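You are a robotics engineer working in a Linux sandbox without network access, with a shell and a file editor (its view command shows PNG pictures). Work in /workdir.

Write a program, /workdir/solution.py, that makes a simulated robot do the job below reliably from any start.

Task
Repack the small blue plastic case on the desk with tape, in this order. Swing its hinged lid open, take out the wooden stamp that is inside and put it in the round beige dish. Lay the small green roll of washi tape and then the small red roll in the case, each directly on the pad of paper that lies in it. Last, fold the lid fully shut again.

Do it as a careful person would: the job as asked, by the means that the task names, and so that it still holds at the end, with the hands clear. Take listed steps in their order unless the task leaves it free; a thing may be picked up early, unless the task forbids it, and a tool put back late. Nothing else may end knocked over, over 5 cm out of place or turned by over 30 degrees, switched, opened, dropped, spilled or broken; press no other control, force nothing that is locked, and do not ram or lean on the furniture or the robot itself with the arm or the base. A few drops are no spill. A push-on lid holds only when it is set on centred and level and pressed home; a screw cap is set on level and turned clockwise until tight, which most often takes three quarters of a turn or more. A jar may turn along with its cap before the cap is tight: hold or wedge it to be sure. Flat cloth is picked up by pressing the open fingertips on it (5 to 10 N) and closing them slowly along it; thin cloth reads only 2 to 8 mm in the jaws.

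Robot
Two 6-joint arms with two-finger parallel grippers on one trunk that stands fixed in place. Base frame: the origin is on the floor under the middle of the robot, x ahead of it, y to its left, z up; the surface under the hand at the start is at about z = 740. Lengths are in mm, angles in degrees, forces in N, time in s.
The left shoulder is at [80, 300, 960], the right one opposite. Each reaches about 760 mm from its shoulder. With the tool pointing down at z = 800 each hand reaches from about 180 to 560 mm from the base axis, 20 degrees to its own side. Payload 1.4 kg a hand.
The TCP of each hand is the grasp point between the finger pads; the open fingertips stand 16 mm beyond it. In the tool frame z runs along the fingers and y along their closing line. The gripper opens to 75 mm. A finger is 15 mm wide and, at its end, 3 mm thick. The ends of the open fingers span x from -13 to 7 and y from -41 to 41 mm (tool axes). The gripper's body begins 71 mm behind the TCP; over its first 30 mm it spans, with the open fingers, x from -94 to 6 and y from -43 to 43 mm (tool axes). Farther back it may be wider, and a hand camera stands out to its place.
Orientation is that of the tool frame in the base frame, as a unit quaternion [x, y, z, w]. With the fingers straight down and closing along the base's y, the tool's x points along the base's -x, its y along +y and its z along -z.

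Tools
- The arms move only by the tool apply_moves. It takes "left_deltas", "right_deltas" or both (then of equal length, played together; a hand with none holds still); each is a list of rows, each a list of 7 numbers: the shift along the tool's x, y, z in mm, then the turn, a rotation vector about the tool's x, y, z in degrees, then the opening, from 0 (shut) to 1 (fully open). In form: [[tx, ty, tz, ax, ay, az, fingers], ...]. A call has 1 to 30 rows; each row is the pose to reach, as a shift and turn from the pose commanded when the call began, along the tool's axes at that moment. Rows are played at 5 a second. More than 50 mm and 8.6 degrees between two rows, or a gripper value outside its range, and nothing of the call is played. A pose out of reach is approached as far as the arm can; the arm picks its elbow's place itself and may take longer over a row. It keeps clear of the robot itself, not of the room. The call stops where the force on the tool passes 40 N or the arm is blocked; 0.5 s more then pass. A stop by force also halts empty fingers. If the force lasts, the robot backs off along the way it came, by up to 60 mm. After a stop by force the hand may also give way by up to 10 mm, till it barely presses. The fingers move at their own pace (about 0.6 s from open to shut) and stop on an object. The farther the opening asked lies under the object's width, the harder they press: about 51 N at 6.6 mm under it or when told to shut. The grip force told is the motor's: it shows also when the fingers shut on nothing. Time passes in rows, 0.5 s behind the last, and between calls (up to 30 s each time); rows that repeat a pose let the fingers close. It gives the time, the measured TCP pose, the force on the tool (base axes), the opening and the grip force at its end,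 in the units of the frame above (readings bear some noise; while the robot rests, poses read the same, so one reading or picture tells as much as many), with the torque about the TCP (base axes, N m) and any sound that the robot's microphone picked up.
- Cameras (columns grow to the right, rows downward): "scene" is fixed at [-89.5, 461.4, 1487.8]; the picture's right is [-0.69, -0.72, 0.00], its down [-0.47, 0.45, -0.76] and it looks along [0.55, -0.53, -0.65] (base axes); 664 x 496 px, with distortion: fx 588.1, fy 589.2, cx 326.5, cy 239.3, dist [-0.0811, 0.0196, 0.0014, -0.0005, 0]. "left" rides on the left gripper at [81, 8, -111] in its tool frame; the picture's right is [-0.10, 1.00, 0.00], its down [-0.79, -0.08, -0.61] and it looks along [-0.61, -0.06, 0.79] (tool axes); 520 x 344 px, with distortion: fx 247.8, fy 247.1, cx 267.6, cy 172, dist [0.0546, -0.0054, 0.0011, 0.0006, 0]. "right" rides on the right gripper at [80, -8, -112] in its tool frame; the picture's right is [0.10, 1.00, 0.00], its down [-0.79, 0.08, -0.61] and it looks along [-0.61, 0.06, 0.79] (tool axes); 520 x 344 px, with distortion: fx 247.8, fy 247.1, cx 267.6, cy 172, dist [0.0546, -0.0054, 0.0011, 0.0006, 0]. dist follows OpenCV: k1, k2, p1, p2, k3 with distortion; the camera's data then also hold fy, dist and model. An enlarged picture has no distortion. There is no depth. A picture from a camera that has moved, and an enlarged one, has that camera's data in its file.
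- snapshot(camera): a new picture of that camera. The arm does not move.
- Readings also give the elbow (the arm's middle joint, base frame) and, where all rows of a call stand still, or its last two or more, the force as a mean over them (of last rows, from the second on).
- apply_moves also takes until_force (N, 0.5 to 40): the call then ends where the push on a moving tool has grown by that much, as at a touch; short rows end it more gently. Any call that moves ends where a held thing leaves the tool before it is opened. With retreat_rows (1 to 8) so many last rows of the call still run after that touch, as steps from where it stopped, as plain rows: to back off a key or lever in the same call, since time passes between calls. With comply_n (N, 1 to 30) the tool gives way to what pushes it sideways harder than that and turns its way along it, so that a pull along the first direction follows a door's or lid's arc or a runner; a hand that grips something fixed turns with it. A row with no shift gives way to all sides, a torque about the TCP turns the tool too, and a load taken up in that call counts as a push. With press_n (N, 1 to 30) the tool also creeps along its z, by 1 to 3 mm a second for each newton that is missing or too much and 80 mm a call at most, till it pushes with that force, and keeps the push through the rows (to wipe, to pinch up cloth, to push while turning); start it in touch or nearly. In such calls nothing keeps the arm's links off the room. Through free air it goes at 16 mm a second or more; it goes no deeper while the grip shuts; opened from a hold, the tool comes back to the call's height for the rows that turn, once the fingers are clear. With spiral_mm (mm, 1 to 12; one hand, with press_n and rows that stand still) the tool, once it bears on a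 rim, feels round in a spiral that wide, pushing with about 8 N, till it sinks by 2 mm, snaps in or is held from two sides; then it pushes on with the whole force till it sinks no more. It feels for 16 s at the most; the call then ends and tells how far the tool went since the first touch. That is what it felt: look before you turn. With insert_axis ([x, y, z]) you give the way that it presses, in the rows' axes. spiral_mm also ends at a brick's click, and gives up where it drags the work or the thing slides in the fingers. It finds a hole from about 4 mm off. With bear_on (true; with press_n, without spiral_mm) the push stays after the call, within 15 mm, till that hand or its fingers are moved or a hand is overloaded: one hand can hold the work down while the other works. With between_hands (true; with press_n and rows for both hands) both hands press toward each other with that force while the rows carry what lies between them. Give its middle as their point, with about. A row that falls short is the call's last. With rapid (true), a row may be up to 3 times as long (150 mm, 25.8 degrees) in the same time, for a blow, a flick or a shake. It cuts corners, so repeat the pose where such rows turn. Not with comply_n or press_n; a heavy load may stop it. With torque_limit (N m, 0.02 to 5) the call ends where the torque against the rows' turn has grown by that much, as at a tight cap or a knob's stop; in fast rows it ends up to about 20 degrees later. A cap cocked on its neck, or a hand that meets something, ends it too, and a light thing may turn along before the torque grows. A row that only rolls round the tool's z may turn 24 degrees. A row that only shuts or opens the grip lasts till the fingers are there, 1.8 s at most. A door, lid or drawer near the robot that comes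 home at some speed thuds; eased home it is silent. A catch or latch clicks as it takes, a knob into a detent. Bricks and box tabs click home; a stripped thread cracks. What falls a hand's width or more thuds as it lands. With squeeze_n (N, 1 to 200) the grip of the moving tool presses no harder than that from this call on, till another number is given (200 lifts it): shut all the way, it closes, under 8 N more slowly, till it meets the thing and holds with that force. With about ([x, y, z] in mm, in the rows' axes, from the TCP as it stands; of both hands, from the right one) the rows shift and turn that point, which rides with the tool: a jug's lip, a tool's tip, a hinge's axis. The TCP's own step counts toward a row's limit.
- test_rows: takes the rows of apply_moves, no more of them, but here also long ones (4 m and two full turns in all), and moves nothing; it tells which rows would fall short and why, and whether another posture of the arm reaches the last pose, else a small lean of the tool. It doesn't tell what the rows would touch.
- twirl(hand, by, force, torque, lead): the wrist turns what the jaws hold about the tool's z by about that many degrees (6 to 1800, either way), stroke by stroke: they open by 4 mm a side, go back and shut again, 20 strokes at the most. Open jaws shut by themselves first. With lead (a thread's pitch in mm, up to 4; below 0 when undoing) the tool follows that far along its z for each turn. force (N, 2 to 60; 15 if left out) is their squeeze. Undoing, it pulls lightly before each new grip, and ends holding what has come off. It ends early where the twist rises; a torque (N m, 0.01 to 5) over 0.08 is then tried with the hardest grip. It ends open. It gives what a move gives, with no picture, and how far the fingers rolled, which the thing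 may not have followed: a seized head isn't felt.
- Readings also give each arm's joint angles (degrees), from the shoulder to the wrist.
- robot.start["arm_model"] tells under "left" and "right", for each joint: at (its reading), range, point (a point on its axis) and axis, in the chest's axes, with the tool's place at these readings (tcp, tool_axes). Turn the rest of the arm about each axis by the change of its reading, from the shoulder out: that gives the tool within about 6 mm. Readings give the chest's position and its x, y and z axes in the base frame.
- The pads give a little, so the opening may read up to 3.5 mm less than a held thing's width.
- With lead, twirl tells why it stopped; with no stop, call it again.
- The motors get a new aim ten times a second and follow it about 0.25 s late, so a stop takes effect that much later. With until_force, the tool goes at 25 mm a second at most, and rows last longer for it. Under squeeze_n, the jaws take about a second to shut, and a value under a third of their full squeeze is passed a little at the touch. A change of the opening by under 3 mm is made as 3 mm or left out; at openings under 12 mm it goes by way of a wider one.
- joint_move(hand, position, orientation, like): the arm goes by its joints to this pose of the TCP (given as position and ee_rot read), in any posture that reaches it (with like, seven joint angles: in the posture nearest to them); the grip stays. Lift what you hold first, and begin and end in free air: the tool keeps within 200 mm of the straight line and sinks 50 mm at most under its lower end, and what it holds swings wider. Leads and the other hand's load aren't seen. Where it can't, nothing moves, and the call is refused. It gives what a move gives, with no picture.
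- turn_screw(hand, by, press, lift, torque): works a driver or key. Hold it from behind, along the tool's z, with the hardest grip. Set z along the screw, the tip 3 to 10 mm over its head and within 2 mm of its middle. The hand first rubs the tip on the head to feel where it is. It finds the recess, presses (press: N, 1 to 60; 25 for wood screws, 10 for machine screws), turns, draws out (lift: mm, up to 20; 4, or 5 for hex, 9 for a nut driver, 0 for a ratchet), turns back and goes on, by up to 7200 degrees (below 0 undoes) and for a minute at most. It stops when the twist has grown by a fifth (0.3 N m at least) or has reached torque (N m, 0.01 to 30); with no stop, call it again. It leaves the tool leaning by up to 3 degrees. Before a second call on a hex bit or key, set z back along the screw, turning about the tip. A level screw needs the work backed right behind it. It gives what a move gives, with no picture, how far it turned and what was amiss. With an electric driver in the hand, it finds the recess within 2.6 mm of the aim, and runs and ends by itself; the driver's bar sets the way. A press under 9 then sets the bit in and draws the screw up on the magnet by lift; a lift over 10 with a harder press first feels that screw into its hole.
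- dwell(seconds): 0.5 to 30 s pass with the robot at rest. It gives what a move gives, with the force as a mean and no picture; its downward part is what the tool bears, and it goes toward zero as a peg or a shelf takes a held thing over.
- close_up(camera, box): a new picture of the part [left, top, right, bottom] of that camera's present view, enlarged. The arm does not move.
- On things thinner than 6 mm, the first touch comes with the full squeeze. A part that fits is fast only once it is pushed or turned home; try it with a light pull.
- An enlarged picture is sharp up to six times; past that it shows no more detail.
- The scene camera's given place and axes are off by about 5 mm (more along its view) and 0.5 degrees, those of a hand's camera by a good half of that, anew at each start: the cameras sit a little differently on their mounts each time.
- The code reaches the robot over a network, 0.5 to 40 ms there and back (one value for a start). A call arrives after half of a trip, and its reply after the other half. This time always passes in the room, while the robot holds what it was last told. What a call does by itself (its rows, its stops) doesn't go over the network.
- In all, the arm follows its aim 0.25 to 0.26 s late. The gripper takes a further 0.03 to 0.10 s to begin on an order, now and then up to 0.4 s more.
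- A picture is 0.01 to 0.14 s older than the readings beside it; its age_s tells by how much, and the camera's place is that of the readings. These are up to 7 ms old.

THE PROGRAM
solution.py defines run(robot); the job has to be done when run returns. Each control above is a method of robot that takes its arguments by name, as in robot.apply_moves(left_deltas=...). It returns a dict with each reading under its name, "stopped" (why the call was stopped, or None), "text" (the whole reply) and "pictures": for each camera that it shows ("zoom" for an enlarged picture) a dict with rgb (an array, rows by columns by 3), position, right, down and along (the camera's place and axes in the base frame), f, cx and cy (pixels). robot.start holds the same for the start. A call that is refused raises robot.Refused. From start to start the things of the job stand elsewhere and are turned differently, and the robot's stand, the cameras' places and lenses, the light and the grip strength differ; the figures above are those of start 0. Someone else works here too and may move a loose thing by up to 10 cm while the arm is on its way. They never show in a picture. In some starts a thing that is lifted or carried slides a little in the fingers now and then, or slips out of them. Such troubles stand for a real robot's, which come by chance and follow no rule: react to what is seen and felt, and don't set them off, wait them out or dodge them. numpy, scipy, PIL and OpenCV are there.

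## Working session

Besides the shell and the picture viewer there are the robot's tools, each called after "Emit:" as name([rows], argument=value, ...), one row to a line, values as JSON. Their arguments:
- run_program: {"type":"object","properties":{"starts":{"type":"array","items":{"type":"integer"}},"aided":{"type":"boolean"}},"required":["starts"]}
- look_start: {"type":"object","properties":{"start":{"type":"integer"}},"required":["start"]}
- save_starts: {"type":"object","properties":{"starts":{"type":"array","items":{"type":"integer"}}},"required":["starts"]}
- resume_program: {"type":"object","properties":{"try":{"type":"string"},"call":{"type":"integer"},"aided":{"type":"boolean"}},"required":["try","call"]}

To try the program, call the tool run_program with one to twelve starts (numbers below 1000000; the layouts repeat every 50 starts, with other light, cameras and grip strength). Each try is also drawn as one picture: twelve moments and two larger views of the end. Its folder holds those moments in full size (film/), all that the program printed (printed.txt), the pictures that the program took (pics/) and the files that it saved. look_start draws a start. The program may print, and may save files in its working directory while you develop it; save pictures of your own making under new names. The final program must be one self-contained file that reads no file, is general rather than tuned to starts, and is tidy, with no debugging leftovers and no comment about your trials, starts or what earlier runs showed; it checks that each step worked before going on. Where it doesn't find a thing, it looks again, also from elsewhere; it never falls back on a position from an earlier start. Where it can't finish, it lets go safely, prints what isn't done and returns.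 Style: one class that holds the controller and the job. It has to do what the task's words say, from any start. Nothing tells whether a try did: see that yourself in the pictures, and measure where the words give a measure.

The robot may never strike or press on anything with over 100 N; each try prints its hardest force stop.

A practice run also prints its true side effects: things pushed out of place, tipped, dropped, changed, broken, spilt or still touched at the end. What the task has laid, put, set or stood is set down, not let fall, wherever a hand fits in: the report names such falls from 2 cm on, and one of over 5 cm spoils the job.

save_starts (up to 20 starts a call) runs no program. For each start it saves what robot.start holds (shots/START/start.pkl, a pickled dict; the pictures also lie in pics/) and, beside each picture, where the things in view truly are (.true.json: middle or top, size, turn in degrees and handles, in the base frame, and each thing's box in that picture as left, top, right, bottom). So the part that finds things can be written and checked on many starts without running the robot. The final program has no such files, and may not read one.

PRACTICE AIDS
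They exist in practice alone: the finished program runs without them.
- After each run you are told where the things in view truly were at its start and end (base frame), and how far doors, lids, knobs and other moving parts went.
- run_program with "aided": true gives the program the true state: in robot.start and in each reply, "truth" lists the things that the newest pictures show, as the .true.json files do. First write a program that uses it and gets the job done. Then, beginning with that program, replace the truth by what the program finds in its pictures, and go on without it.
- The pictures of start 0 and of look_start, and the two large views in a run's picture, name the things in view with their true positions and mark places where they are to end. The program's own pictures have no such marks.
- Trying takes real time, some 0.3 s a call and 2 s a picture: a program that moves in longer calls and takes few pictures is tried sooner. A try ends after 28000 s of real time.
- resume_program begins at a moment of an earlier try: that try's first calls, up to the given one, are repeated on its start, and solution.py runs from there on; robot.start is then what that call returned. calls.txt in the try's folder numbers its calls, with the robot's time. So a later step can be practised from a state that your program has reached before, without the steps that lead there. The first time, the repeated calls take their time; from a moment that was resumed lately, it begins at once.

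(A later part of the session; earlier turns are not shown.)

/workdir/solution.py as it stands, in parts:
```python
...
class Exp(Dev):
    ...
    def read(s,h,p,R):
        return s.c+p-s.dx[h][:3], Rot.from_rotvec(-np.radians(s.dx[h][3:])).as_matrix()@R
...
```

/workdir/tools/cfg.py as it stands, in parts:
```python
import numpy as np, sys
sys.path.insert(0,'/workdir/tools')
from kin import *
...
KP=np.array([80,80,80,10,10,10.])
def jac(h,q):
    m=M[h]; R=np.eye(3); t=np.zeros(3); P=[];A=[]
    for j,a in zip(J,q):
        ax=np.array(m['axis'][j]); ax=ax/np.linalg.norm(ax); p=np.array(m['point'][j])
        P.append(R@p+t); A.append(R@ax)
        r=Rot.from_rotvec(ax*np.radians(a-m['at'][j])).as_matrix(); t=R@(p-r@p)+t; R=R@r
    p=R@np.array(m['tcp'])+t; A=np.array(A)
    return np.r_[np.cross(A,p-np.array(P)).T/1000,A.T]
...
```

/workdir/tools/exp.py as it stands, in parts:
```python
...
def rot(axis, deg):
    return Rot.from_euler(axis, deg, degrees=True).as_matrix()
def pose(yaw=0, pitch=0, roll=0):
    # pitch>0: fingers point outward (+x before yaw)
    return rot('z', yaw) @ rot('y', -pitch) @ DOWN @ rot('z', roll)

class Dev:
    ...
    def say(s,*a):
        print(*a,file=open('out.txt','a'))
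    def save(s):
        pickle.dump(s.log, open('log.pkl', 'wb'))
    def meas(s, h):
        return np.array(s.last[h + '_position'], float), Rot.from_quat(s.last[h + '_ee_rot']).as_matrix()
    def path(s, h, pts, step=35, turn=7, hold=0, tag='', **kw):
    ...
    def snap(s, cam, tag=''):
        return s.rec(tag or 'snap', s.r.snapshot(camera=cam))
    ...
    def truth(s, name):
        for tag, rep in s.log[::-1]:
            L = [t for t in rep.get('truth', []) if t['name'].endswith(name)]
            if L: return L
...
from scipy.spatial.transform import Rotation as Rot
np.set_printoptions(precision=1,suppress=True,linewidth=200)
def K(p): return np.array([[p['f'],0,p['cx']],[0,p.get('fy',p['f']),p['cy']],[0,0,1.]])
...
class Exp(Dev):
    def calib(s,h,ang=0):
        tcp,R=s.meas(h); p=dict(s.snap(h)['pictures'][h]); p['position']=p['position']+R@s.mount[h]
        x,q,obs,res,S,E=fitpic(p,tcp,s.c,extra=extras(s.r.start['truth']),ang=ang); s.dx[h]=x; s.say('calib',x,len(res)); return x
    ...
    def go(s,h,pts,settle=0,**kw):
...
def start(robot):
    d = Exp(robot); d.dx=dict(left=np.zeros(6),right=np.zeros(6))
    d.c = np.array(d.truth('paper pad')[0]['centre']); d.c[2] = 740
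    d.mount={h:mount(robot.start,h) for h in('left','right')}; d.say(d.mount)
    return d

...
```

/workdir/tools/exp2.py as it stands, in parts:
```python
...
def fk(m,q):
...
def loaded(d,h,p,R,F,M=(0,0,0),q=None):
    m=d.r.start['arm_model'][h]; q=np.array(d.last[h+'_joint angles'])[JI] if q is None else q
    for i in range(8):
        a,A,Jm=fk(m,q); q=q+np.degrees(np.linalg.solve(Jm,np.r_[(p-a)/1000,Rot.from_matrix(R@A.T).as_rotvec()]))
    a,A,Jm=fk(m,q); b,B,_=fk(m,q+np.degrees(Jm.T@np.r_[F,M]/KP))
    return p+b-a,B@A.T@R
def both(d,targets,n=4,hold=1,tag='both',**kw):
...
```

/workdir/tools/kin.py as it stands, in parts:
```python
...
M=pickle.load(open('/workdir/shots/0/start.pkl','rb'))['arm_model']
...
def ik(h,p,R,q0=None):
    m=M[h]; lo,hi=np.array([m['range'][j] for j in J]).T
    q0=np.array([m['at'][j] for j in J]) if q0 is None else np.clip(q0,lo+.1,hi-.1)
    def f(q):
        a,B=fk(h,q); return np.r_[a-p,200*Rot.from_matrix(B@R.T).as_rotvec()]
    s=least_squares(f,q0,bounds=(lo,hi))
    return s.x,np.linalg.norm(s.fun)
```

```bash
cd /workdir; python3 - <<'EOF'
import json,glob
seen={}
for f in glob.glob('shots/*/pics/*.true.json'):
    T=json.load(open(f)); T=T if isinstance(T,list) else T.get('things',T)
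    for t in T:
        if t['name'] not in seen: seen[t['name']]=t
for k in('project case','paper pad','rubber stamp','sorting dish','washi tape','desk riser'): print(seen.get(k))
EOF
cat tools/exp.py tools/exp2.py > solution.py; cat >> solution.py <<'EOF'
def run(robot):
    d = start(robot)
    h='right'; Rr=rot('y',-15)@pose(55,48)
    d.go(h,[([-115,-50,130],pose(15,25))],hold=2); d.calib(h)
    d.go(h,[([-115,-110,90],pose(45,40))],hold=2); d.calib(h)
    V=np.array([-5.3,-3,16])
    def tcp(A): return np.array(A)-Rr@V
    d.go(h,[(tcp([-95,-90,55]),Rr,0.)],hold=2)
    h='left'; R=rot('x',-1)@pose(0,13)
    d.go(h,[([-110,40,150],pose(-20,20)),([-110,0,105],pose(0,30),0.8)],hold=2); d.calib(h)
    d.go(h,[([-100,0,90],R,0.8)],hold=2); d.calib(h)
    T=np.array([-73,0,50])-R@[-5.3,0,16]
    d.go(h,[(T+[-10,0,0],R,0.8)],hold=2,settle=2)
    d.go(h,[(T,R,0.8)],hold=2,settle=2,step=4)
    d.path(h,[(d.cmd[h][0],None,0.)],hold=4); d.snap(h)
    d.c=np.array(d.truth('case lid')[0]['pivot'])-[72,0,57]
    yh=-60
    d.go('right',[(tcp([-82,yh,47]),Rr,0.)],hold=2,settle=2)
    d.go('right',[(tcp([-72,yh,47]),Rr,0.)],hold=2,settle=1,step=6)
    L0,R0=d.meas('left'),d.meas('right')
    tipr=R0[1]@V/1000; tipl=(np.array([-74,0,57.5])-T)/1000
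    def push(P,D,dz,n=1):
        Fr=np.array([P,0,-D]); Fl=np.array([-P,0,0])
        r=both(d,dict(left=(*loaded(d,'left',*L0,Fl,np.array([0,0,yh*P/1000])+np.cross(tipl,Fl)),0),right=(*loaded(d,'right',R0[0]+[0,0,dz],R0[1],Fr,np.cross(tipr,Fr)),0)),n=n,hold=0,tag='x')
        p,Q=d.meas('right'); v=p+d.dx['right'][:3]-d.c+Rot.from_rotvec(np.radians(d.dx['right'][3:])).as_matrix()@Q@V
        d.say('V',P,D,dz,v.round(2),(d.meas('left')[0]-L0[0]).round(2),r['right_force']); return v
    push(6,0,0,3); v0=push(6,0,0); d.snap('left')
    for dz in np.arange(2,40,1.):
        v=push(6,0,dz)
        if v[0]>v0[0]+4: break
    d.snap('left'); d.snap('right')
    d.save()
EOF
```

```text
{'name': 'project case', 'centre': [460.0, 70.0, 768.0], 'size': [160.0, 140.0, 56.0], 'yaw': -90.0, 'tilt': 0, 'foot_top_z': [740.0, 796.0], 'box': [247, 273, 376, 400]}
{'name': 'paper pad', 'centre': [460.0, 20.0, 750.0], 'size': [130.0, 110.0, 12.0], 'yaw': -90.0, 'tilt': 0, 'foot_top_z': [744.0, 756.0], 'box': [221, 290, 334, 393]}
{'name': 'rubber stamp', 'centre': [460.0, 20.0, 771.0], 'size': [50.0, 36.0, 30.0], 'yaw': -180.0, 'tilt': 0, 'foot_top_z': [756.0, 786.0], 'box': [257, 312, 296, 353]}
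{'name': 'sorting dish', 'centre': [399.0, 187.0, 758.0], 'size': [96.0, 94.0, 36.0], 'yaw': 163.0, 'tilt': 0, 'foot_top_z': [740.0, 776.0], 'box': [358, 338, 420, 403]}
{'name': 'washi tape', 'centre': [410.0, -233.0, 747.0], 'size': [48.0, 48.0, 15.0], 'yaw': -90.0, 'tilt': 0, 'foot_top_z': [740.0, 755.0], 'box': [174, 221, 203, 249]}
None
```

Emit:
run_program(starts=[5], aided=true)

```text
start 5: the program ran to its end; ended at 48 s after 56 calls; force stops 0; side effects: project case lid is still touched; picture: runs/021_start5/film.png
truly, at the start (base frame, mm): autumn leaves project case lid middle [459.0, 70.0, 798.0], turned to -0.0 degrees (shut 0.0, open 170.0); rubber stamp middle [460.0, 70.0, 771.0], turned -180.0 degrees; sorting dish middle [371.0, 240.0, 758.0], turned -163.0 degrees; washi tape middle [425.0, -75.0, 747.0], turned -23.0 degrees; paper pad middle [460.0, 70.0, 750.0], turned -90.0 degrees; washi tape middle [360.0, -185.0, 747.0], turned 107.0 degrees; class card middle [400.0, -330.0, 741.0], turned -180.0 degrees; sequin packet middle [536.0, 485.0, 875.0], turned 179.0 degrees; sequin packet middle [532.0, 487.0, 846.0], turned 180.0 degrees; sequin packet middle [536.0, 486.0, 817.0], turned 178.0 degrees; basket middle [535.0, 490.0, 802.0], turned -90.0 degrees; sequin packet middle [531.0, 493.0, 788.0], turned -179.0 degrees; stapler arm middle [635.0, 339.0, 781.0], turned to -0.0 degrees (shut 0.0, open 9.0); sequin packet middle [532.0, 489.0, 759.0], turned -178.0 degrees; coloured pencil middle [648.0, 214.0, 910.0], turned -176.0 degrees; project case middle [460.0, 70.0, 768.0], turned -90.0 degrees
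truly, at the end (base frame, mm): autumn leaves project case lid middle [457.0, 69.0, 798.0], turned to -0.0 degrees (shut 0.0, open 170.0); rubber stamp middle [458.0, 69.0, 771.0], turned 178.0 degrees; sorting dish middle [371.0, 240.0, 758.0], turned -163.0 degrees; washi tape middle [425.0, -75.0, 747.0], turned -23.0 degrees; paper pad middle [458.0, 69.0, 750.0], turned -92.0 degrees; washi tape middle [360.0, -185.0, 747.0], turned 107.0 degrees; project case middle [458.0, 69.0, 768.0], turned -92.0 degrees; gem box middle [665.0, 35.0, 982.0], turned -90.0 degrees; gel pen middle [655.0, -109.0, 979.0], turned -31.0 degrees; clips carton middle [660.0, 200.0, 785.0], turned -90.0 degrees; coloured pencil middle [646.0, 198.0, 910.0], turned -117.0 degrees; pen cup middle [660.0, 205.0, 890.0], turned 180.0 degrees; coloured pencil middle [658.0, 190.0, 910.0], turned -56.0 degrees; coloured pencil middle [648.0, 214.0, 910.0], turned -176.0 degrees; gel pen middle [671.0, -105.0, 1006.0], turned -180.0 degrees; class card middle [400.0, -330.0, 741.0], turned -180.0 degrees
truly, parts that move: autumn leaves project case lid turns from 0 (shut) to 170 (open) degrees: -0 at the start, -0 to -0 on the way, -0 at the end; stapler arm turns from 0 (shut) to 9 (open) degrees: -0 at the start, -0 to -0 on the way, -0 at the end
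```

```bash
cd /workdir; sed -i 's/precision=1/precision=2/' tools/exp.py; grep -E '^V|calib|STOP' runs/021_start5/out.txt
```

```text
calib [  0.  -13.   -1.1   0.8   2.8  -1.7] 183
calib [-3.  -9.3 -4.4  0.3  3.3 -1.3] 176
calib [-5.6 -3.7  5.5 -0.9 -1.9  0. ] 181
calib [-4.  -4.6  3.5 -0.6 -2.2  0. ] 175
V 6 0 0 [-72.9 -60.9  48.6] [-4.2 -0.7  0.4] [-3.5, 1.9, 0.5]
V 6 0 0 [-72.9 -60.9  48.5] [-4.2 -0.7  0.4] [-4.7, 1.6, -0.8]
V 6 0 2.0 [-72.8 -61.   48.9] [-4.2 -0.7  0.4] [-4.4, 2.3, -3.9]
V 6 0 3.0 [-72.8 -61.   48.6] [-4.2 -0.7  0.4] [-5.9, 0.1, -1.2]
V 6 0 4.0 [-72.8 -61.   48.9] [-4.2 -0.7  0.4] [-5.3, 0.6, -3.0]
V 6 0 5.0 [-72.9 -60.8  49. ] [-4.2 -0.7  0.4] [-2.9, 0.8, -5.5]
V 6 0 6.0 [-72.9 -61.1  49.2] [-4.2 -0.7  0.4] [-3.9, 0.7, -3.8]
V 6 0 7.0 [-73.  -61.6  50. ] [-4.3 -0.7  0.4] [-3.9, 1.5, -4.4]
V 6 0 8.0 [-73.1 -61.7  50.6] [-4.3 -0.7  0.4] [-3.3, 1.2, -3.3]
V 6 0 9.0 [-73.2 -61.9  51. ] [-4.4 -0.7  0.4] [-2.2, 1.8, -4.6]
V 6 0 10.0 [-73.1 -61.9  52. ] [-4.4 -0.8  0.4] [-1.8, 1.7, -5.5]
V 6 0 11.0 [-73.1 -62.1  52.4] [-4.4 -0.8  0.4] [-3.9, 1.5, -3.8]
V 6 0 12.0 [-73.2 -62.6  52.8] [-4.5 -0.8  0.4] [-3.2, 2.1, -4.8]
V 6 0 13.0 [-73.2 -62.6  52.9] [-4.5 -0.8  0.4] [-3.1, 0.8, -4.5]
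V 6 0 14.0 [-73.3 -62.8  53.6] [-4.5 -0.8  0.4] [-4.2, 1.7, -5.0]
V 6 0 15.0 [-73.3 -63.1  54.1] [-4.6 -0.8  0.4] [-3.3, 2.7, -5.0]
V 6 0 16.0 [-73.3 -63.3  55.2] [-4.6 -0.8  0.4] [-2.6, 1.0, -5.0]
V 6 0 17.0 [-73.6 -63.8  56.3] [-4.7 -0.8  0.4] [-3.0, 2.4, -5.8]
V 6 0 18.0 [-73.3 -63.7  56.9] [-4.7 -0.8  0.4] [-2.4, 1.5, -5.2]
V 6 0 19.0 [-73.3 -64.   57.3] [-4.7 -0.8  0.4] [-2.9, 1.4, -4.6]
V 6 0 20.0 [-73.4 -64.2  57.8] [-5.  -0.8  0. ] [-3.1, 1.4, -4.7]
V 6 0 21.0 [-73.5 -64.5  58.3] [-5.  -0.8  0. ] [-3.6, 1.2, -4.9]
V 6 0 22.0 [-73.5 -64.8  59.6] [-5.1 -0.8  0. ] [-3.9, 1.3, -4.1]
V 6 0 23.0 [-73.6 -64.6  61.1] [-5.1 -0.8  0. ] [-4.1, 1.7, -5.9]
V 6 0 24.0 [-73.7 -64.6  61.2] [-5.1 -0.9  0. ] [-3.7, 0.8, -5.1]
V 6 0 25.0 [-73.7 -64.6  62. ] [-5.1 -0.9  0. ] [-3.6, 1.8, -2.6]
V 6 0 26.0 [-73.6 -64.9  63.4] [-5.2 -0.9  0. ] [-3.6, 1.0, -5.1]
V 6 0 27.0 [-73.6 -64.8  63.6] [-5.2 -0.9  0. ] [-2.5, 1.1, -5.6]
V 6 0 28.0 [-72.6 -63.9  68.5] [-5.2 -0.9  0. ] [-3.1, -0.1, -2.9]
V 6 0 29.0 [-71.7 -62.2  74.1] [-5.2 -0.8  0. ] [-4.7, -1.0, -1.1]
V 6 0 30.0 [-55.5 -67.6  85.2] [-10.5  -0.6   0.6] [-3.0, -1.4, -0.4]
```

```bash
cd /workdir; python3 - <<'EOF'
s=open('solution.py').read()
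s=s.replace("""    for dz in np.arange(2,40,1.):
        v=push(6,0,dz)
        if v[0]>v0[0]+4: break
""","""    for dz in np.arange(6,40,2.):
        v=push(6,0,dz)
        if v[2]>60.5: break
    for dz in np.arange(dz,-20,-2.):
        v=push(6,0,dz)
        if v[2]<50: break
""")
s=s.replace("def run(robot):","def ledge(robot):")
s+='''
def run(robot):
    if robot.start['truth'] and [t for t in robot.start['truth'] if t['name'].endswith('lid')][0]['pivot'][0]<560: return ledge(robot)
    d=start(robot); h='right'
    d.go(h,[([-115,-50,130],pose(15,25))],hold=2); d.calib(h)
    d.go(h,[([-115,-110,90],pose(45,40))],hold=2); d.calib(h)
    def trial(name,R,V,at,g,dirn):
        V=np.array(V,float); tc=lambda z:np.array([*at,z])-R@V
        d.go(h,[(tc(45),R,g)],hold=1); d.go(h,[(tc(3),R,g)],hold=2,settle=1,step=15)
        p,Q=d.meas(h); p=p+[0,0,-3]; F=np.array([0,0,-12.]); pc,Rc_=loaded(d,h,p,Q,F,np.cross(Q@V/1000,F))
        r=d.path(h,[(pc,Rc_)],hold=3,step=10); out=[]; p1=d.meas(h)[0]
        for s in(1,-1):
            for a in(20,40,60,75):
                r=d.path(h,[(pc+s*a*np.array(dirn),Rc_)],hold=2,step=15)
                m=(d.meas(h)[0]-p1)@dirn; f=r['right_force']; out.append(f'{s*a}:{m:.0f}({np.dot(f,dirn):.0f}/{f[2]:.0f})')
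                if abs(m)>10 and m*s>0 or r['stopped']: break
        d.say('FR',name,'z',round(p1[2]-p[2],1),*out)
        d.path(h,[(d.meas(h)[0],Q)],hold=0); d.go(h,[(tc(45),R,g)],hold=0)
    for g in(1,0):
        for pt in(0,15,35):
            trial(f'pitch{pt} g{g}',pose(0,pt),[-5 if pt>0 else 0,0,16],(-100,-135),g,np.array([0,1.,0]))
    for lam in(5,15,30,42):
        trial(f'lam{lam}',pose(0,lam,-90),[0,-37.5,16] if (pose(0,lam,-90)[0,1]<0) else [0,37.5,16],(-118,-135),1,np.array([0,1.,0]))
    d.save()
'''
open('solution.py','w').write(s)
import sys; sys.path.insert(0,'tools')
from kin import *
for r in(-90,90): print(r,ik('right',np.array([360,-115,770.]),pose(0,30,r)),pose(0,30,r))
EOF
```

```text
-90 (array([ 46.6,  28.7, 131. ,  -1.3, 111.3, -47.6]), np.float64(3.3364366449986784e-13)) [[-0.  -0.9  0.5]
 [-1.   0.   0. ]
 [-0.  -0.5 -0.9]]
90 (array([ 32.3,  20.9, 146.6, -13.7, 105.1, 118. ]), np.float64(3.322167708870284)) [[-0.   0.9  0.5]
 [ 1.   0.   0. ]
 [-0.   0.5 -0.9]]
```

Emit:
run_program(starts=[5,19], aided=true)

```text
start 5: the program ran to its end; ended at 46 s after 54 calls; force stops 0; side effects: project case is still touched; project case lid is still touched; picture: runs/022_start5/film.png
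truly, at the start (base frame, mm): autumn leaves project case lid middle [459.0, 70.0, 798.0], turned to -0.0 degrees (shut 0.0, open 170.0); rubber stamp middle [460.0, 70.0, 771.0], turned -180.0 degrees; sorting dish middle [371.0, 240.0, 758.0], turned -163.0 degrees; washi tape middle [425.0, -75.0, 747.0], turned -23.0 degrees; paper pad middle [460.0, 70.0, 750.0], turned -90.0 degrees; washi tape middle [360.0, -185.0, 747.0], turned 107.0 degrees; class card middle [400.0, -330.0, 741.0], turned -180.0 degrees; sequin packet middle [536.0, 485.0, 875.0], turned 179.0 degrees; sequin packet middle [532.0, 487.0, 846.0], turned 180.0 degrees; sequin packet middle [536.0, 486.0, 817.0], turned 178.0 degrees; basket middle [535.0, 490.0, 802.0], turned -90.0 degrees; sequin packet middle [531.0, 493.0, 788.0], turned -179.0 degrees; stapler arm middle [635.0, 339.0, 781.0], turned to -0.0 degrees (shut 0.0, open 9.0); sequin packet middle [532.0, 489.0, 759.0], turned -178.0 degrees; coloured pencil middle [648.0, 214.0, 910.0], turned -176.0 degrees; project case middle [460.0, 70.0, 768.0], turned -90.0 degrees
truly, at the end (base frame, mm): autumn leaves project case lid middle [468.0, 74.0, 798.0], turned to -0.0 degrees (shut 0.0, open 170.0); rubber stamp middle [468.0, 74.0, 771.0], turned -180.0 degrees; sorting dish middle [371.0, 240.0, 758.0], turned -163.0 degrees; washi tape middle [425.0, -75.0, 747.0], turned -23.0 degrees; paper pad middle [468.0, 74.0, 750.0], turned -90.0 degrees; washi tape middle [360.0, -185.0, 747.0], turned 107.0 degrees; project case middle [469.0, 74.0, 768.0], turned -90.0 degrees; clips carton middle [660.0, 200.0, 785.0], turned -90.0 degrees; coloured pencil middle [646.0, 198.0, 910.0], turned -117.0 degrees; pen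 cup middle [660.0, 205.0, 890.0], turned 180.0 degrees; coloured pencil middle [658.0, 190.0, 910.0], turned -56.0 degrees; coloured pencil middle [648.0, 214.0, 910.0], turned -176.0 degrees; coloured pencil middle [672.0, 196.0, 910.0], turned 4.0 degrees; coloured pencil middle [662.0, 220.0, 910.0], turned 124.0 degrees; gem box middle [665.0, 35.0, 982.0], turned -90.0 degrees; class card middle [400.0, -330.0, 741.0], turned -180.0 degrees
truly, parts that move: autumn leaves project case lid turns from 0 (shut) to 170 (open) degrees: -0 at the start, -0 to -0 on the way, -0 at the end; stapler arm turns from 0 (shut) to 9 (open) degrees: -0 at the start, -0 to -0 on the way, -0 at the end

start 19: the program ran to its end; ended at 192 s after 138 calls; force stops 0; side effects: none; picture: runs/022_start19/film.png
truly, at the start (base frame, mm): autumn leaves project case lid middle [509.0, 20.0, 798.0], turned to -0.0 degrees (shut 0.0, open 170.0); rubber stamp middle [510.0, 20.0, 771.0], turned -180.0 degrees; sorting dish middle [478.0, 200.0, 758.0], turned 101.0 degrees; washi tape middle [470.0, -187.0, 747.0], turned -57.0 degrees; paper pad middle [510.0, 20.0, 750.0], turned -90.0 degrees; washi tape middle [618.0, -183.0, 747.0], turned -28.0 degrees; class card middle [450.0, -380.0, 741.0], turned -180.0 degrees; sequin packet middle [586.0, 435.0, 875.0], turned 179.0 degrees; sequin packet middle [582.0, 437.0, 846.0], turned 180.0 degrees; sequin packet middle [586.0, 436.0, 817.0], turned 178.0 degrees; sequin packet middle [581.0, 443.0, 788.0], turned -179.0 degrees; basket middle [585.0, 440.0, 802.0], turned -90.0 degrees; sequin packet middle [582.0, 439.0, 759.0], turned -178.0 degrees; stapler arm middle [685.0, 289.0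, 781.0], turned to -0.0 degrees (shut 0.0, open 9.0); stapler middle [685.0, 290.0, 756.0], turned -100.0 degrees; project case middle [510.0, 20.0, 768.0], turned -90.0 degrees
truly, at the end (base frame, mm): autumn leaves project case lid middle [512.0, 36.0, 798.0], turned to -0.0 degrees (shut 0.0, open 170.0); rubber stamp middle [513.0, 35.0, 771.0], turned 179.0 degrees; sorting dish middle [478.0, 200.0, 758.0], turned 101.0 degrees; washi tape middle [470.0, -187.0, 747.0], turned -57.0 degrees; paper pad middle [513.0, 35.0, 750.0], turned -91.0 degrees; washi tape middle [618.0, -183.0, 747.0], turned -28.0 degrees; project case middle [513.0, 36.0, 768.0], turned -91.0 degrees; sequin packet middle [586.0, 435.0, 875.0], turned 179.0 degrees; sequin packet middle [582.0, 437.0, 846.0], turned 180.0 degrees; sequin packet middle [586.0, 436.0, 817.0], turned 178.0 degrees; sequin packet middle [581.0, 443.0, 788.0], turned -179.0 degrees; basket middle [585.0, 440.0, 802.0], turned -90.0 degrees; sequin packet middle [582.0, 439.0, 759.0], turned -178.0 degrees; class card middle [450.0, -380.0, 741.0], turned -180.0 degrees; stapler arm middle [685.0, 289.0, 781.0], turned to -0.0 degrees (shut 0.0, open 9.0); stapler middle [685.0, 290.0, 756.0], turned -100.0 degrees
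truly, parts that move: autumn leaves project case lid turns from 0 (shut) to 170 (open) degrees: -0 at the start, -0 to -0 on the way, -0 at the end; stapler arm turns from 0 (shut) to 9 (open) degrees: -0 at the start, -0 to -0 on the way, -0 at the end
```

```bash
cd /workdir; grep -E '^V|STOP' runs/022_start5/out.txt;  grep -E '^FR|STOP' runs/022_start19/out.txt; cat runs/022_start19/printed.txt | tail -5
```

```text
V 6 0 0 [-72.8 -61.5  45.3] [-4.5 -0.5  0.1] [-4.3, 1.1, 0.6]
V 6 0 0 [-72.8 -61.5  45.3] [-4.5 -0.5  0.1] [-4.9, 0.3, 0.6]
V 6 0 6.0 [-72.8 -61.6  46.4] [-4.6 -0.5  0.1] [-3.9, 2.3, -6.4]
V 6 0 8.0 [-72.9 -62.3  47.6] [-4.6 -0.5  0.1] [-3.0, 2.8, -6.4]
V 6 0 10.0 [-73.  -62.9  49.1] [-4.7 -0.5  0.1] [-3.7, 2.6, -5.6]
V 6 0 12.0 [-73.1 -63.   50.4] [-4.7 -0.5  0.1] [-1.8, 2.6, -8.2]
V 6 0 14.0 [-73.1 -63.7  51.5] [-4.8 -0.5  0.1] [-3.3, 1.9, -4.2]
V 6 0 16.0 [-73.2 -63.6  53.5] [-4.8 -0.4  0.1] [-1.9, 2.5, -7.8]
V 6 0 18.0 [-73.2 -64.4  55.6] [-4.9 -0.4  0.1] [-2.4, 2.9, -5.5]
V 6 0 20.0 [-73.3 -64.7  56.5] [-5.  -0.4  0.1] [-1.8, 2.3, -4.9]
V 6 0 22.0 [-73.4 -64.8  57.9] [-5.  -0.4  0.1] [-3.2, 2.2, -4.8]
V 6 0 24.0 [-73.6 -65.2  59.8] [-5.  -0.7  0.1] [-1.3, 2.1, -4.8]
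V 6 0 26.0 [-73.4 -65.1  61.6] [-5.1 -0.8  0.2] [-2.6, 2.7, -5.8]
V 6 0 26.0 [-73.4 -65.1  61.6] [-5.1 -0.8  0.1] [-2.2, 1.7, -4.9]
V 6 0 24.0 [-73.4 -65.2  61.4] [-5.1 -0.8  0.1] [-4.4, 2.0, -2.2]
V 6 0 22.0 [-73.5 -65.1  61.2] [-5.1 -0.8  0.1] [-3.7, 1.6, -0.5]
V 6 0 20.0 [-73.6 -65.2  60.9] [-5.1 -0.8  0.1] [-4.9, 0.1, 0.3]
V 6 0 18.0 [-73.6 -65.2  60.8] [-5.1 -0.7  0.1] [-5.0, -1.1, 2.7]
V 6 0 16.0 [-73.3 -64.8  60.7] [-4.9 -0.3  0.1] [-5.3, -0.2, 2.8]
V 6 0 14.0 [-72.5 -63.7  60.7] [-4.2  0.5  0.3] [-6.4, -2.2, 3.0]
V 6 0 12.0 [-71.6 -63.1  60.6] [-3.5  1.3  0.1] [-6.3, -2.7, 4.0]
V 6 0 10.0 [-70.8 -62.3  60.6] [-2.9  2.2  0. ] [-7.1, -2.6, 5.8]
V 6 0 8.0 [-70.1 -61.5  60. ] [-2.2  2.8 -0.3] [-7.6, -2.9, 5.3]
V 6 0 6.0 [-70.  -61.4  58.1] [-2.2  2.8 -0.3] [-6.2, -1.6, 2.9]
V 6 0 4.0 [-70.  -60.8  57.2] [-2.2  2.8 -0.3] [-9.6, -4.6, 7.3]
V 6 0 2.0 [-70.1 -60.3  55.8] [-2.1  2.8 -0.3] [-6.3, -1.5, 3.6]
V 6 0 0.0 [-69.9 -59.5  54.3] [-2.1  2.9 -0.3] [-7.1, -2.9, 5.4]
V 6 0 -2.0 [-70.1 -58.8  53.2] [-2.1  2.9 -0.3] [-6.5, -2.7, 4.6]
V 6 0 -4.0 [-70.1 -58.3  51.8] [-2.   2.9 -0.3] [-6.1, -1.9, 5.2]
V 6 0 -6.0 [-70.1 -57.7  50.5] [-2.   2.9 -0.3] [-5.8, -1.2, 5.6]
V 6 0 -8.0 [-70.  -57.3  49.5] [-1.9  2.9 -0.3] [-7.2, -2.0, 5.0]
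FR pitch0 g1 z 2.4 20:4(-8/13) 40:6(-11/14) 60:9(-14/14) 75:13(-14/14) -20:0(5/13) -40:-2(8/14) -60:-5(11/14) -75:-11(14/13)
FR pitch15 g1 z 2.4 20:4(-7/13) 40:6(-10/16) 60:9(-12/16) 75:11(-15/19) -20:-3(4/14) -40:-5(8/14) -60:-8(12/13) -75:-10(13/13)
FR pitch35 g1 z 2.3 20:4(-8/17) 40:7(-12/21) 60:10(-13/23) 75:12(-15/24) -20:-3(5/17) -40:-6(8/16) -60:-9(11/18) -75:-12(13/16)
FR pitch0 g0 z 2.5 20:3(-6/15) 40:6(-9/13) 60:8(-11/14) 75:11(-12/12) -20:-2(5/12) -40:-4(7/11) -60:-6(10/10) -75:-16(12/10)
FR pitch15 g0 z 2.6 20:3(-6/14) 40:6(-8/15) 60:8(-11/15) 75:10(-13/16) -20:-3(4/12) -40:-6(7/10) -60:-10(9/8) -75:-22(10/8)
FR pitch35 g0 z 1.9 20:4(-6/16) 40:6(-8/18) 60:9(-11/18) 75:10(-13/14) -20:-3(3/11) -40:-5(9/8) -60:-18(8/6)
FR lam5 z 2.3 20:3(-6/14) 40:6(-8/12) 60:11(-10/11) -20:-2(4/15) -40:-6(8/17) -60:-10(9/18)
FR lam15 z 2.3 20:4(-6/12) 40:7(-9/12) 60:10(-11/12) -20:-3(4/14) -40:-7(6/17) -60:-10(9/18)
FR lam30 z 2.0 20:4(-6/15) 40:7(-9/14) 60:9(-10/14) 75:14(-11/12) -20:0(6/14) -40:-3(6/16) -60:-7(9/18) -75:-10(10/17)
FR lam42 z 2.1 20:4(-6/15) 40:6(-8/15) 60:8(-12/14) 75:11(-14/14) -20:-2(5/13) -40:-6(8/13) -60:-12(7/16)
```

```bash
cd /workdir; cat tools/exp.py tools/exp2.py > solution.py; cat >> solution.py <<'EOF'
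def run(robot):
    d=start(robot); h='right'
    d.go(h,[([-115,-50,130],pose(15,25))],hold=2); d.calib(h)
    def where():
        d.snap(h); t=d.truth('case lid')[0]; return np.array(t['pivot'])-[72,0,57]
    def trial(name,R,V,at,g,dirn):
        V=np.array(V,float); tc=lambda z:np.array([*at,59+z])-R@V
        d.go(h,[(tc(35),R,g)],hold=1); d.go(h,[(tc(3),R,g)],hold=2,settle=1,step=15)
        p,Q=d.meas(h); p=p+[0,0,-3]; F=np.array([0,0,-11.]); pc,Rc_=loaded(d,h,p,Q,F,np.cross(Q@V/1000,F))
        r=d.path(h,[(pc,Rc_)],hold=3,step=10); out=[]; p1=d.meas(h)[0]
        for s in(1,-1):
            for a in(15,30,45,60,75,90):
                r=d.path(h,[(pc+s*a*np.array(dirn),Rc_)],hold=3,step=15)
                m=(d.meas(h)[0]-p1)@dirn; f=r['right_mean force']; out.append(f'{s*a}:{m:.0f}({np.dot(f,dirn):.0f}/{f[2]:.0f})')
                if m*s>4+.2*a or r['stopped']: break
            c=where(); out.append(f'case {(c-d.c)[:2]}')
        d.say('FR',name,'z',round(p1[2]-p[2],1),*out)
        d.path(h,[(d.meas(h)[0],Q)],hold=0); d.go(h,[(tc(35),R,g)],hold=0); d.c=where()
    Y=np.array([0,1.,0])
    trial('p5 open',pose(0,5),[0,0,16],(-10,0),.6,Y)
    trial('p35 open',pose(0,35),[-5,0,16],(-10,0),.6,Y)
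    trial('p35 closed',pose(0,35),[-5,0,16],(-10,0),0,Y)
    trial('lean20 closed',rot('x',20)@pose(0,5),[0,-3,16],(-10,0),0,Y)
    trial('lean45 closed',rot('x',45)@pose(0,5),[0,-3,16],(-10,0),0,Y)
    trial('lean25 p35 closed',rot('x',25)@pose(0,35),[-5,-3,16],(-10,0),0,Y)
    trial('inner15',rot('x',15)@pose(0,5),[0,37.5,16],(-10,-45),1,Y)
    trial('inner40',rot('x',40)@pose(0,5),[0,37.5,16],(-10,-55),1,Y)
    trial('inner30 p35',rot('x',30)@pose(0,35),[-5,37.5,16],(-10,-50),1,Y)
    d.save()
EOF
```

```text
(no output)
```

Emit:
run_program(starts=[7], aided=true)

```text
start 7: the program ran to its end; ended at 134 s after 121 calls; force stops 0; side effects: project case was pushed out of place; picture: runs/023_start7/film.png
truly, at the start (base frame, mm): autumn leaves project case lid middle [459.0, -30.0, 798.0], turned to -0.0 degrees (shut 0.0, open 170.0); rubber stamp middle [460.0, -30.0, 771.0], turned -180.0 degrees; sorting dish middle [366.0, 309.0, 758.0], turned -75.0 degrees; washi tape middle [420.0, -322.0, 747.0], turned -137.0 degrees; paper pad middle [460.0, -30.0, 750.0], turned -90.0 degrees; washi tape middle [562.0, -321.0, 747.0], turned 113.0 degrees; sequin packet middle [536.0, 385.0, 875.0], turned 179.0 degrees; sequin packet middle [532.0, 387.0, 846.0], turned 180.0 degrees; sequin packet middle [536.0, 386.0, 817.0], turned 178.0 degrees; sequin packet middle [531.0, 393.0, 788.0], turned -179.0 degrees; basket middle [535.0, 390.0, 802.0], turned -90.0 degrees; class card middle [400.0, -430.0, 741.0], turned -180.0 degrees; sequin packet middle [532.0, 389.0, 759.0], turned -178.0 degrees; stapler arm middle [635.0, 239.0, 781.0], turned to -0.0 degrees (shut 0.0, open 9.0); stapler middle [635.0, 240.0, 756.0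], turned -100.0 degrees; gel pen middle [655.0, -209.0, 979.0], turned -31.0 degrees
truly, at the end (base frame, mm): autumn leaves project case lid middle [479.0, -111.0, 798.0], turned to -0.0 degrees (shut 0.0, open 170.0); rubber stamp middle [480.0, -109.0, 771.0], turned -179.0 degrees; sorting dish middle [366.0, 309.0, 758.0], turned -75.0 degrees; paper pad middle [480.0, -109.0, 750.0], turned -89.0 degrees; washi tape middle [562.0, -321.0, 747.0], turned 113.0 degrees; project case middle [480.0, -111.0, 768.0], turned -89.0 degrees; sequin packet middle [536.0, 385.0, 875.0], turned 179.0 degrees; sequin packet middle [532.0, 387.0, 846.0], turned 180.0 degrees; sequin packet middle [536.0, 386.0, 817.0], turned 178.0 degrees; sequin packet middle [531.0, 393.0, 788.0], turned -179.0 degrees; basket middle [535.0, 390.0, 802.0], turned -90.0 degrees; sequin packet middle [532.0, 389.0, 759.0], turned -178.0 degrees; class card middle [400.0, -430.0, 741.0], turned -180.0 degrees; gel pen middle [655.0, -209.0, 979.0], turned -31.0 degrees; stapler arm middle [635.0, 239.0, 781.0], turned to -0.0 degrees (shut 0.0, open 9.0); stapler middle [635.0, 240.0, 756.0], turned -100.0 degrees
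truly, parts that move: autumn leaves project case lid turns from 0 (shut) to 170 (open) degrees: -0 at the start, -0 to -0 on the way, -0 at the end; stapler arm turns from 0 (shut) to 9 (open) degrees: -0 at the start, -0 to -0 on the way, -0 at the end
```

```bash
cd /workdir; R=$(ls -d runs/*_start7 | tail -1); echo $R; grep -E '^FR|STOP' $R/out.txt; tail -3 $R/printed.txt
```

```text
runs/023_start7
FR p5 open z 1.2 15:3(-7/10) 30:6(-9/10) 45:24(-8/10) case [ 0. 20.] -15:4(6/12) -30:-11(6/12) case [ 2. -8.]
FR p35 open z 0.6 15:3(-6/13) 30:5(-8/14) 45:26(-7/12) case [ 5. 23.] -15:5(6/10) -30:-12(5/10) case [ 9. -6.]
FR p35 closed z 1.0 15:3(-4/12) 30:5(-7/13) 45:14(-6/13) case [ 4. 11.] -15:4(5/10) -30:-9(5/10) -45:-25(5/10) case [  9. -18.]
FR lean20 closed z 0.6 15:3(-5/12) 30:13(-6/12) case [ 0. 10.] -15:3(5/9) -30:-12(5/10) case [ 0. -9.]
FR lean45 closed z -0.3 15:2(-5/13) 30:20(-4/13) case [ 0. 19.] -15:-4(4/9) -30:-22(4/9) case [-1. -2.]
FR lean25 p35 closed z -0.1 15:6(-5/14) 30:19(-5/13) case [ 7. 16.] -15:-4(4/9) -30:-20(4/9) case [3. 1.]
FR inner15 z 1.2 15:2(-5/12) 30:14(-5/12) case [ 0. 11.] -15:2(4/10) -30:-14(4/9) case [  1. -11.]
FR inner40 z -0.2 15:3(-6/12) 30:22(-4/12) case [ 1. 20.] -15:-6(4/11) -30:-21(4/11) case [ -3. -19.]
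FR inner30 p35 z -0.2 15:16(-2/12) case [1. 0.] -15:-11(2/10) case [1. 0.]
```

```bash
cd /workdir; cat tools/exp.py tools/exp2.py > solution.py; cat >> solution.py <<'EOF'
def run(robot):
    d=start(robot); h='left'
    d.go(h,[([-115,50,130],pose(-15,25))],hold=2); d.calib(h)
    Rl=rot('x',-35)@pose(-30,15)
    d.go(h,[([-20,110,90],Rl,0)],hold=1); d.go(h,[(np.array([0,86,2])-16*Rl[:,2],Rl,0)],hold=2,settle=1,step=20)
    p,Q=d.meas(h); d.path(h,[loaded(d,h,p+[0,0,-2],Q,np.array([0,-8,-22.]),np.cross(.016*Q[:,2],[0,-8,-22.]))],hold=2,step=10)
    h='right'
    d.go(h,[([-115,-50,130],pose(15,25))],hold=2); d.calib(h)
    def where():
        d.snap(h); t=d.truth('case lid')[0]; return np.array(t['pivot'])-[72,0,57]
    def trial(name,R,V,at,g,dirn):
        V=np.array(V,float); tc=lambda z:np.array([*at,59+z])-R@V
        d.go(h,[(tc(25)-20*dirn,R,g)],hold=1); r=d.go(h,[(tc(25),R,g)],hold=3,step=8); out=[f"free {np.round(r['right_mean force'],1)}"]
        for N in(6,11):
            d.go(h,[(tc(12),R,g)],hold=0); d.go(h,[(tc(3),R,g)],hold=2,settle=1,step=15)
            p,Q=d.meas(h); p=p+[0,0,-3]; F=np.array([0,0,-N]); pc,Rc_=loaded(d,h,p,Q,F,np.cross(Q@V/1000,F))
            r=d.path(h,[(pc,Rc_)],hold=3,step=10); p1=d.meas(h)[0]; out.append(f'| N{N}')
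            for a in range(3,16,2):
                F=np.array([0,0,-N])+a*dirn
                r=d.path(h,[loaded(d,h,p,Q,F,np.cross(Q@V/1000,F))],hold=3,step=8)
                m=(d.meas(h)[0]-p1)@dirn; f=r['right_mean force']; out.append(f'{a}:{m:.0f}({-np.dot(f,dirn):.1f}/{f[2]:.1f})')
                if m>7+1.2*a or r['stopped']: break
            c=where(); out.append(f'case {(c-d.c)[:2]}'); d.c=c
            d.path(h,[(d.meas(h)[0]+[0,0,12],Q)],hold=0)
        d.say('FR',name,*out)
    Y=np.array([0,1.,0])
    trial('p5 closed',pose(0,5),[0,0,16],(0,-55),0,Y)
    trial('p35 closed',pose(0,35),[-5,0,16],(0,-55),0,Y)
    trial('lean20 closed',rot('x',20)@pose(0,5),[0,-3,16],(0,-55),0,Y)
    trial('lean50 closed',rot('x',50)@pose(0,5),[0,-3,16],(0,-55),0,Y)
    trial('lean35 p25 closed',rot('x',35)@pose(0,25),[-5,-3,16],(0,-55),0,Y)
    trial('inner35',rot('x',35)@pose(0,5),[0,37.5,16],(0,-68),1,Y)
    d.save()
EOF
```

```text
(no output)
```

Emit:
run_program(starts=[7], aided=true)

```text
start 7: the program ran to its end; ended at 188 s after 147 calls; force stops 0; side effects: none; picture: runs/024_start7/film.png
truly, at the start (base frame, mm): autumn leaves project case lid middle [459.0, -30.0, 798.0], turned to -0.0 degrees (shut 0.0, open 170.0); rubber stamp middle [460.0, -30.0, 771.0], turned -180.0 degrees; sorting dish middle [366.0, 309.0, 758.0], turned -75.0 degrees; washi tape middle [420.0, -322.0, 747.0], turned -137.0 degrees; paper pad middle [460.0, -30.0, 750.0], turned -90.0 degrees; washi tape middle [562.0, -321.0, 747.0], turned 113.0 degrees; sequin packet middle [536.0, 385.0, 875.0], turned 179.0 degrees; sequin packet middle [532.0, 387.0, 846.0], turned 180.0 degrees; sequin packet middle [536.0, 386.0, 817.0], turned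 178.0 degrees; sequin packet middle [531.0, 393.0, 788.0], turned -179.0 degrees; basket middle [535.0, 390.0, 802.0], turned -90.0 degrees; class card middle [400.0, -430.0, 741.0], turned -180.0 degrees; sequin packet middle [532.0, 389.0, 759.0], turned -178.0 degrees; stapler arm middle [635.0, 239.0, 781.0], turned to -0.0 degrees (shut 0.0, open 9.0); stapler middle [635.0, 240.0, 756.0], turned -100.0 degrees; gel pen middle [655.0, -209.0, 979.0], turned -31.0 degrees
truly, at the end (base frame, mm): autumn leaves project case lid middle [497.0, -57.0, 798.0], turned to -0.0 degrees (shut 0.0, open 170.0); rubber stamp middle [495.0, -51.0, 771.0], turned -168.0 degrees; sorting dish middle [366.0, 309.0, 758.0], turned -75.0 degrees; washi tape middle [420.0, -322.0, 747.0], turned -137.0 degrees; paper pad middle [495.0, -51.0, 750.0], turned -78.0 degrees; washi tape middle [562.0, -321.0, 747.0], turned 113.0 degrees; project case middle [498.0, -56.0, 768.0], turned -77.0 degrees; clips carton middle [660.0, 100.0, 785.0], turned -90.0 degrees; stapler middle [635.0, 240.0, 756.0], turned -100.0 degrees; gem box middle [665.0, -65.0, 982.0], turned -90.0 degrees; pen cup middle [660.0, 105.0, 890.0], turned 180.0 degrees; gel pen middle [655.0, -209.0, 979.0], turned -31.0 degrees; coloured pencil middle [646.0, 98.0, 910.0], turned -117.0 degrees; stapler arm middle [635.0, 239.0, 781.0], turned to -0.0 degrees (shut 0.0, open 9.0); coloured pencil middle [648.0, 114.0, 910.0], turned -176.0 degrees; coloured pencil middle [658.0, 90.0, 910.0], turned -56.0 degrees
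truly, parts that move: autumn leaves project case lid turns from 0 (shut) to 170 (open) degrees: -0 at the start, -0 to -0 on the way, -0 at the end; stapler arm turns from 0 (shut) to 9 (open) degrees: -0 at the start, -0 to -0 on the way, -0 at the end
```

```bash
cd /workdir; R=$(ls -d runs/*_start7 | tail -1); echo $R; grep -E '^FR|STOP' $R/out.txt; tail -3 $R/printed.txt
```

```text
runs/024_start7
FR p5 closed free [-7.4 -3.9 -0.4] | N6 3:2(5.3/6.0) 5:8(3.8/6.0) 7:18(4.9/6.0) case [0. 3.] | N11 3:3(1.4/10.9) 5:4(2.0/11.8) 7:5(7.5/10.7) 9:15(7.4/10.5) 11:30(7.1/9.5) case [0. 0.]
FR p35 closed free [-3.1 -3.4  1.2] | N6 3:2(2.2/7.4) 5:3(4.0/7.3) 7:22(4.7/5.3) case [2. 0.] | N11 3:2(1.8/11.9) 5:3(3.3/11.4) 7:4(7.7/11.0) 9:15(7.9/10.1) 11:33(7.0/8.5) case [1. 0.]
FR lean20 closed free [-6.5 -2.7  0. ] | N6 3:2(1.6/7.2) 5:12(2.5/4.5) 7:25(1.6/3.5) case [-1.  0.] | N11 3:3(1.7/11.4) 5:4(4.6/10.7) 7:5(5.7/11.3) 9:14(6.4/8.9) 11:30(3.9/6.7) case [ 0. -1.]
FR lean50 closed free [ 0.7 -0.9  0.6] | N6 3:2(2.3/5.9) 5:8(1.6/4.9) 7:14(1.5/3.9) 9:19(1.4/4.0) case [0. 0.] | N11 3:2(1.7/10.9) 5:3(3.5/10.3) 7:7(3.4/9.4) 9:14(2.6/8.7) 11:20(2.1/8.0) case [-1.  0.]
FR lean35 p25 closed free [-3.  -1.9  0.5] | N6 3:2(3.4/6.0) 5:6(3.9/5.7) 7:15(2.7/4.5) 9:25(2.3/3.4) case [ 0. -1.] | N11 3:2(3.1/11.4) 5:3(4.7/11.0) 7:4(6.4/10.6) 9:9(6.3/9.7) 11:18(5.0/7.1) 13:28(3.4/6.5) case [-2. -1.]
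FR inner35 free [-1.9 -4.1  8.4] | N6 3:1(3.2/8.5) 5:6(3.5/7.9) 7:11(3.0/7.1) 9:18(2.9/6.9) 11:23(2.5/6.2) case [ 31. -18.] | N11 3:3(1.2/12.8) 5:3(2.9/12.6) 7:4(4.6/13.2) 9:9(4.4/13.0) 11:16(4.1/12.5) 13:21(3.6/12.0) 15:28(3.4/10.9) case [6. 7.]
```

```bash
cd /workdir; cat > /tmp/g1.py <<'EOF'
import sys; sys.path.insert(0,'/workdir/tools')
from cfg import *
def rep(h,c,p,R,F,Mo=np.zeros(3)):
    q,e=ik(h,p+c,R); Jm=jac(h,q); dq=np.degrees(Jm.T@np.r_[F,Mo]/KP); a,B=fk(h,q+dq)
    lo,hi=np.array([M[h]['range'][j] for j in J]).T
    W=fk(h,q,pts=True)
    return f'err {e:.0f} q {q.round(0)} defl {np.linalg.norm(a-p-c):.0f} dq {dq.round(0)} lim {min((q+dq-lo).min(),(hi-q-dq).min()):.0f} wrist {(W[3]-c).round(0)}'
for cx,cy in((410,20),(460,-30),(460,70),(510,-30),(510,70)):
    c=np.array([cx,cy,740.]); print(cx,cy)
    for phi in(90,):
        T=rot('z',phi)
        for roll in(-90,90):
            R=T@pose(0,70,roll); A=T@np.array([-50,0,78.]); s=1 if roll<0 else -1
            p=A-R@[0,s*15,16]; F=T@np.array([27,0,-4.])
            print('  pry',phi,roll,rep('right',c,p,R,F,np.cross(A-p,F)/1000))
        R=T@pose(180,30); A=T@np.array([105,0,0.]); p=A-R@[-5,0,16]
        F=T@np.array([-15,0,-28.]); print('  rail',phi,rep('left',c,p,R,F,np.cross(A-p,F)/1000+np.cross(T@[0,0,.05],T@[-25,0,0])))
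        for ph in(0,phi):
            T=rot('z',ph); R=T@pose(0,20); print('  tab',ph,rep('right',c,T@[-80,0,68.],R,np.zeros(3)))
EOF
python3 /tmp/g1.py
```

```text
410 20
  pry 90 -90 err 25 q [  21.   38.  140.  -55.   29. -118.] defl 83 dq [  7.   0.  -2.  -2. -11.  -1.] lim -1 wrist [-116. -231.  184.]
  pry 90 90 err 0 q [ 15.  44. 110.  -9.  25.  38.] defl 52 dq [ 7.  0. -1. -4. -2.  1.] lim 20 wrist [   3. -227.  215.]
  rail 90 err 0 q [ 19.  37. 112.  20.  62. -69.] defl 78 dq [4. 7. 3. 1. 1. 0.] lim 49 wrist [-13. 167. 250.]
  tab 0 err 0 q [ 52.  35.  98.  34. 106.  50.] defl 0 dq [0. 0. 0. 0. 0. 0.] lim 54 wrist [-106.  -13.  311.]
  tab 90 err 0 q [ 33.  37.  95.  37.  73. -56.] defl 0 dq [0. 0. 0. 0. 0. 0.] lim 51 wrist [ -12. -103.  312.]
460 -30
  pry 90 -90 err 44 q [  11.   43.  133.  -54.   21. -118.] defl 95 dq [  8.   1.  -1.   1. -11.   0.] lim 0 wrist [-128. -216.  171.]
  pry 90 90 err 0 q [ 7. 52. 91. 19. 21. 20.] defl 65 dq [ 8.  1. -0. -3. -5.  1.] lim 14 wrist [  21. -219.  225.]
  rail 90 err 0 q [ 23.  47.  93.  27.  63. -64.] defl 100 dq [4. 8. 4. 1. 1. 0.] lim 54 wrist [-15. 169. 250.]
  tab 0 err 0 q [ 42.  35.  99.  31. 103.  40.] defl 0 dq [0. 0. 0. 0. 0. 0.] lim 57 wrist [-110.  -13.  311.]
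  tab 90 err 0 q [ 24.  42.  86.  44.  72. -65.] defl 0 dq [0. 0. 0. 0. 0. 0.] lim 44 wrist [ -10. -100.  312.]
460 70
  pry 90 -90 err 17 q [  24.   44.  122.  -42.   32. -118.] defl 98 dq [  8.   0.  -2.  -3. -10.  -1.] lim -1 wrist [-109. -238.  188.]
  pry 90 90 err 0 q [19. 53. 92. -7. 27. 45.] defl 68 dq [ 8.  0. -1. -5. -1.  1.] lim 25 wrist [  -3. -232.  209.]
  rail 90 err 0 q [ 10.  44.  99.  32.  60. -79.] defl 91 dq [4. 8. 4. 0. 1. 0.] lim 39 wrist [ -7. 164. 251.]
  tab 0 err 0 q [ 51.  50.  72.  45. 105.  49.] defl 0 dq [0. 0. 0. 0. 0. 0.] lim 43 wrist [-106.  -13.  311.]
  tab 90 err 0 q [ 34.  52.  68.  48.  74. -54.] defl 0 dq [0. 0. 0. 0. 0. 0.] lim 40 wrist [ -12. -104.  312.]
510 -30
  pry 90 -90 err 46 q [  10.   48.  120.  -46.   20. -118.] defl 108 dq [  9.   1.  -0.   1. -11.   0.] lim 0 wrist [-128. -215.  168.]
  pry 90 90 err 0 q [ 6. 62. 70. 32. 21. 18.] defl 80 dq [ 9.  1.  0. -3. -6.  1.] lim 13 wrist [  23. -218.  225.]
  rail 90 err 0 q [ 20.  57.  74.  38.  62. -67.] defl 119 dq [5. 9. 4. 1. 1. 0.] lim 50 wrist [-14. 167. 250.]
  tab 0 err 0 q [ 37.  42.  87.  35. 102.  36.] defl 0 dq [0. 0. 0. 0. 0. 0.] lim 53 wrist [-112.  -12.  310.]
  tab 90 err 0 q [ 21.  53.  67.  53.  71. -68.] defl 0 dq [0. 0. 0. 0. 0. 0.] lim 35 wrist [ -9. -99. 313.]
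510 70
  pry 90 -90 err 22 q [  22.   49.  110.  -36.   30. -118.] defl 111 dq [  9.   0.  -1.  -2. -10.  -1.] lim -1 wrist [-113. -235.  185.]
  pry 90 90 err 0 q [17. 63. 72.  6. 26. 42.] defl 83 dq [ 9.  1. -1. -5. -1.  1.] lim 23 wrist [  -1. -230.  212.]
  rail 90 err 0 q [  9.  53.  81.  41.  60. -80.] defl 109 dq [5. 9. 4. 0. 1. 0.] lim 38 wrist [ -6. 163. 251.]
  tab 0 err 0 q [ 46.  59.  55.  52. 104.  44.] defl 0 dq [0. 0. 0. 0. 0. 0.] lim 36 wrist [-108.  -13.  311.]
  tab 90 err 0 q [ 31.  66.  41.  62.  73. -57.] defl 0 dq [0. 0. 0. 0. 0. 0.] lim 26 wrist [ -12. -103.  312.]
```

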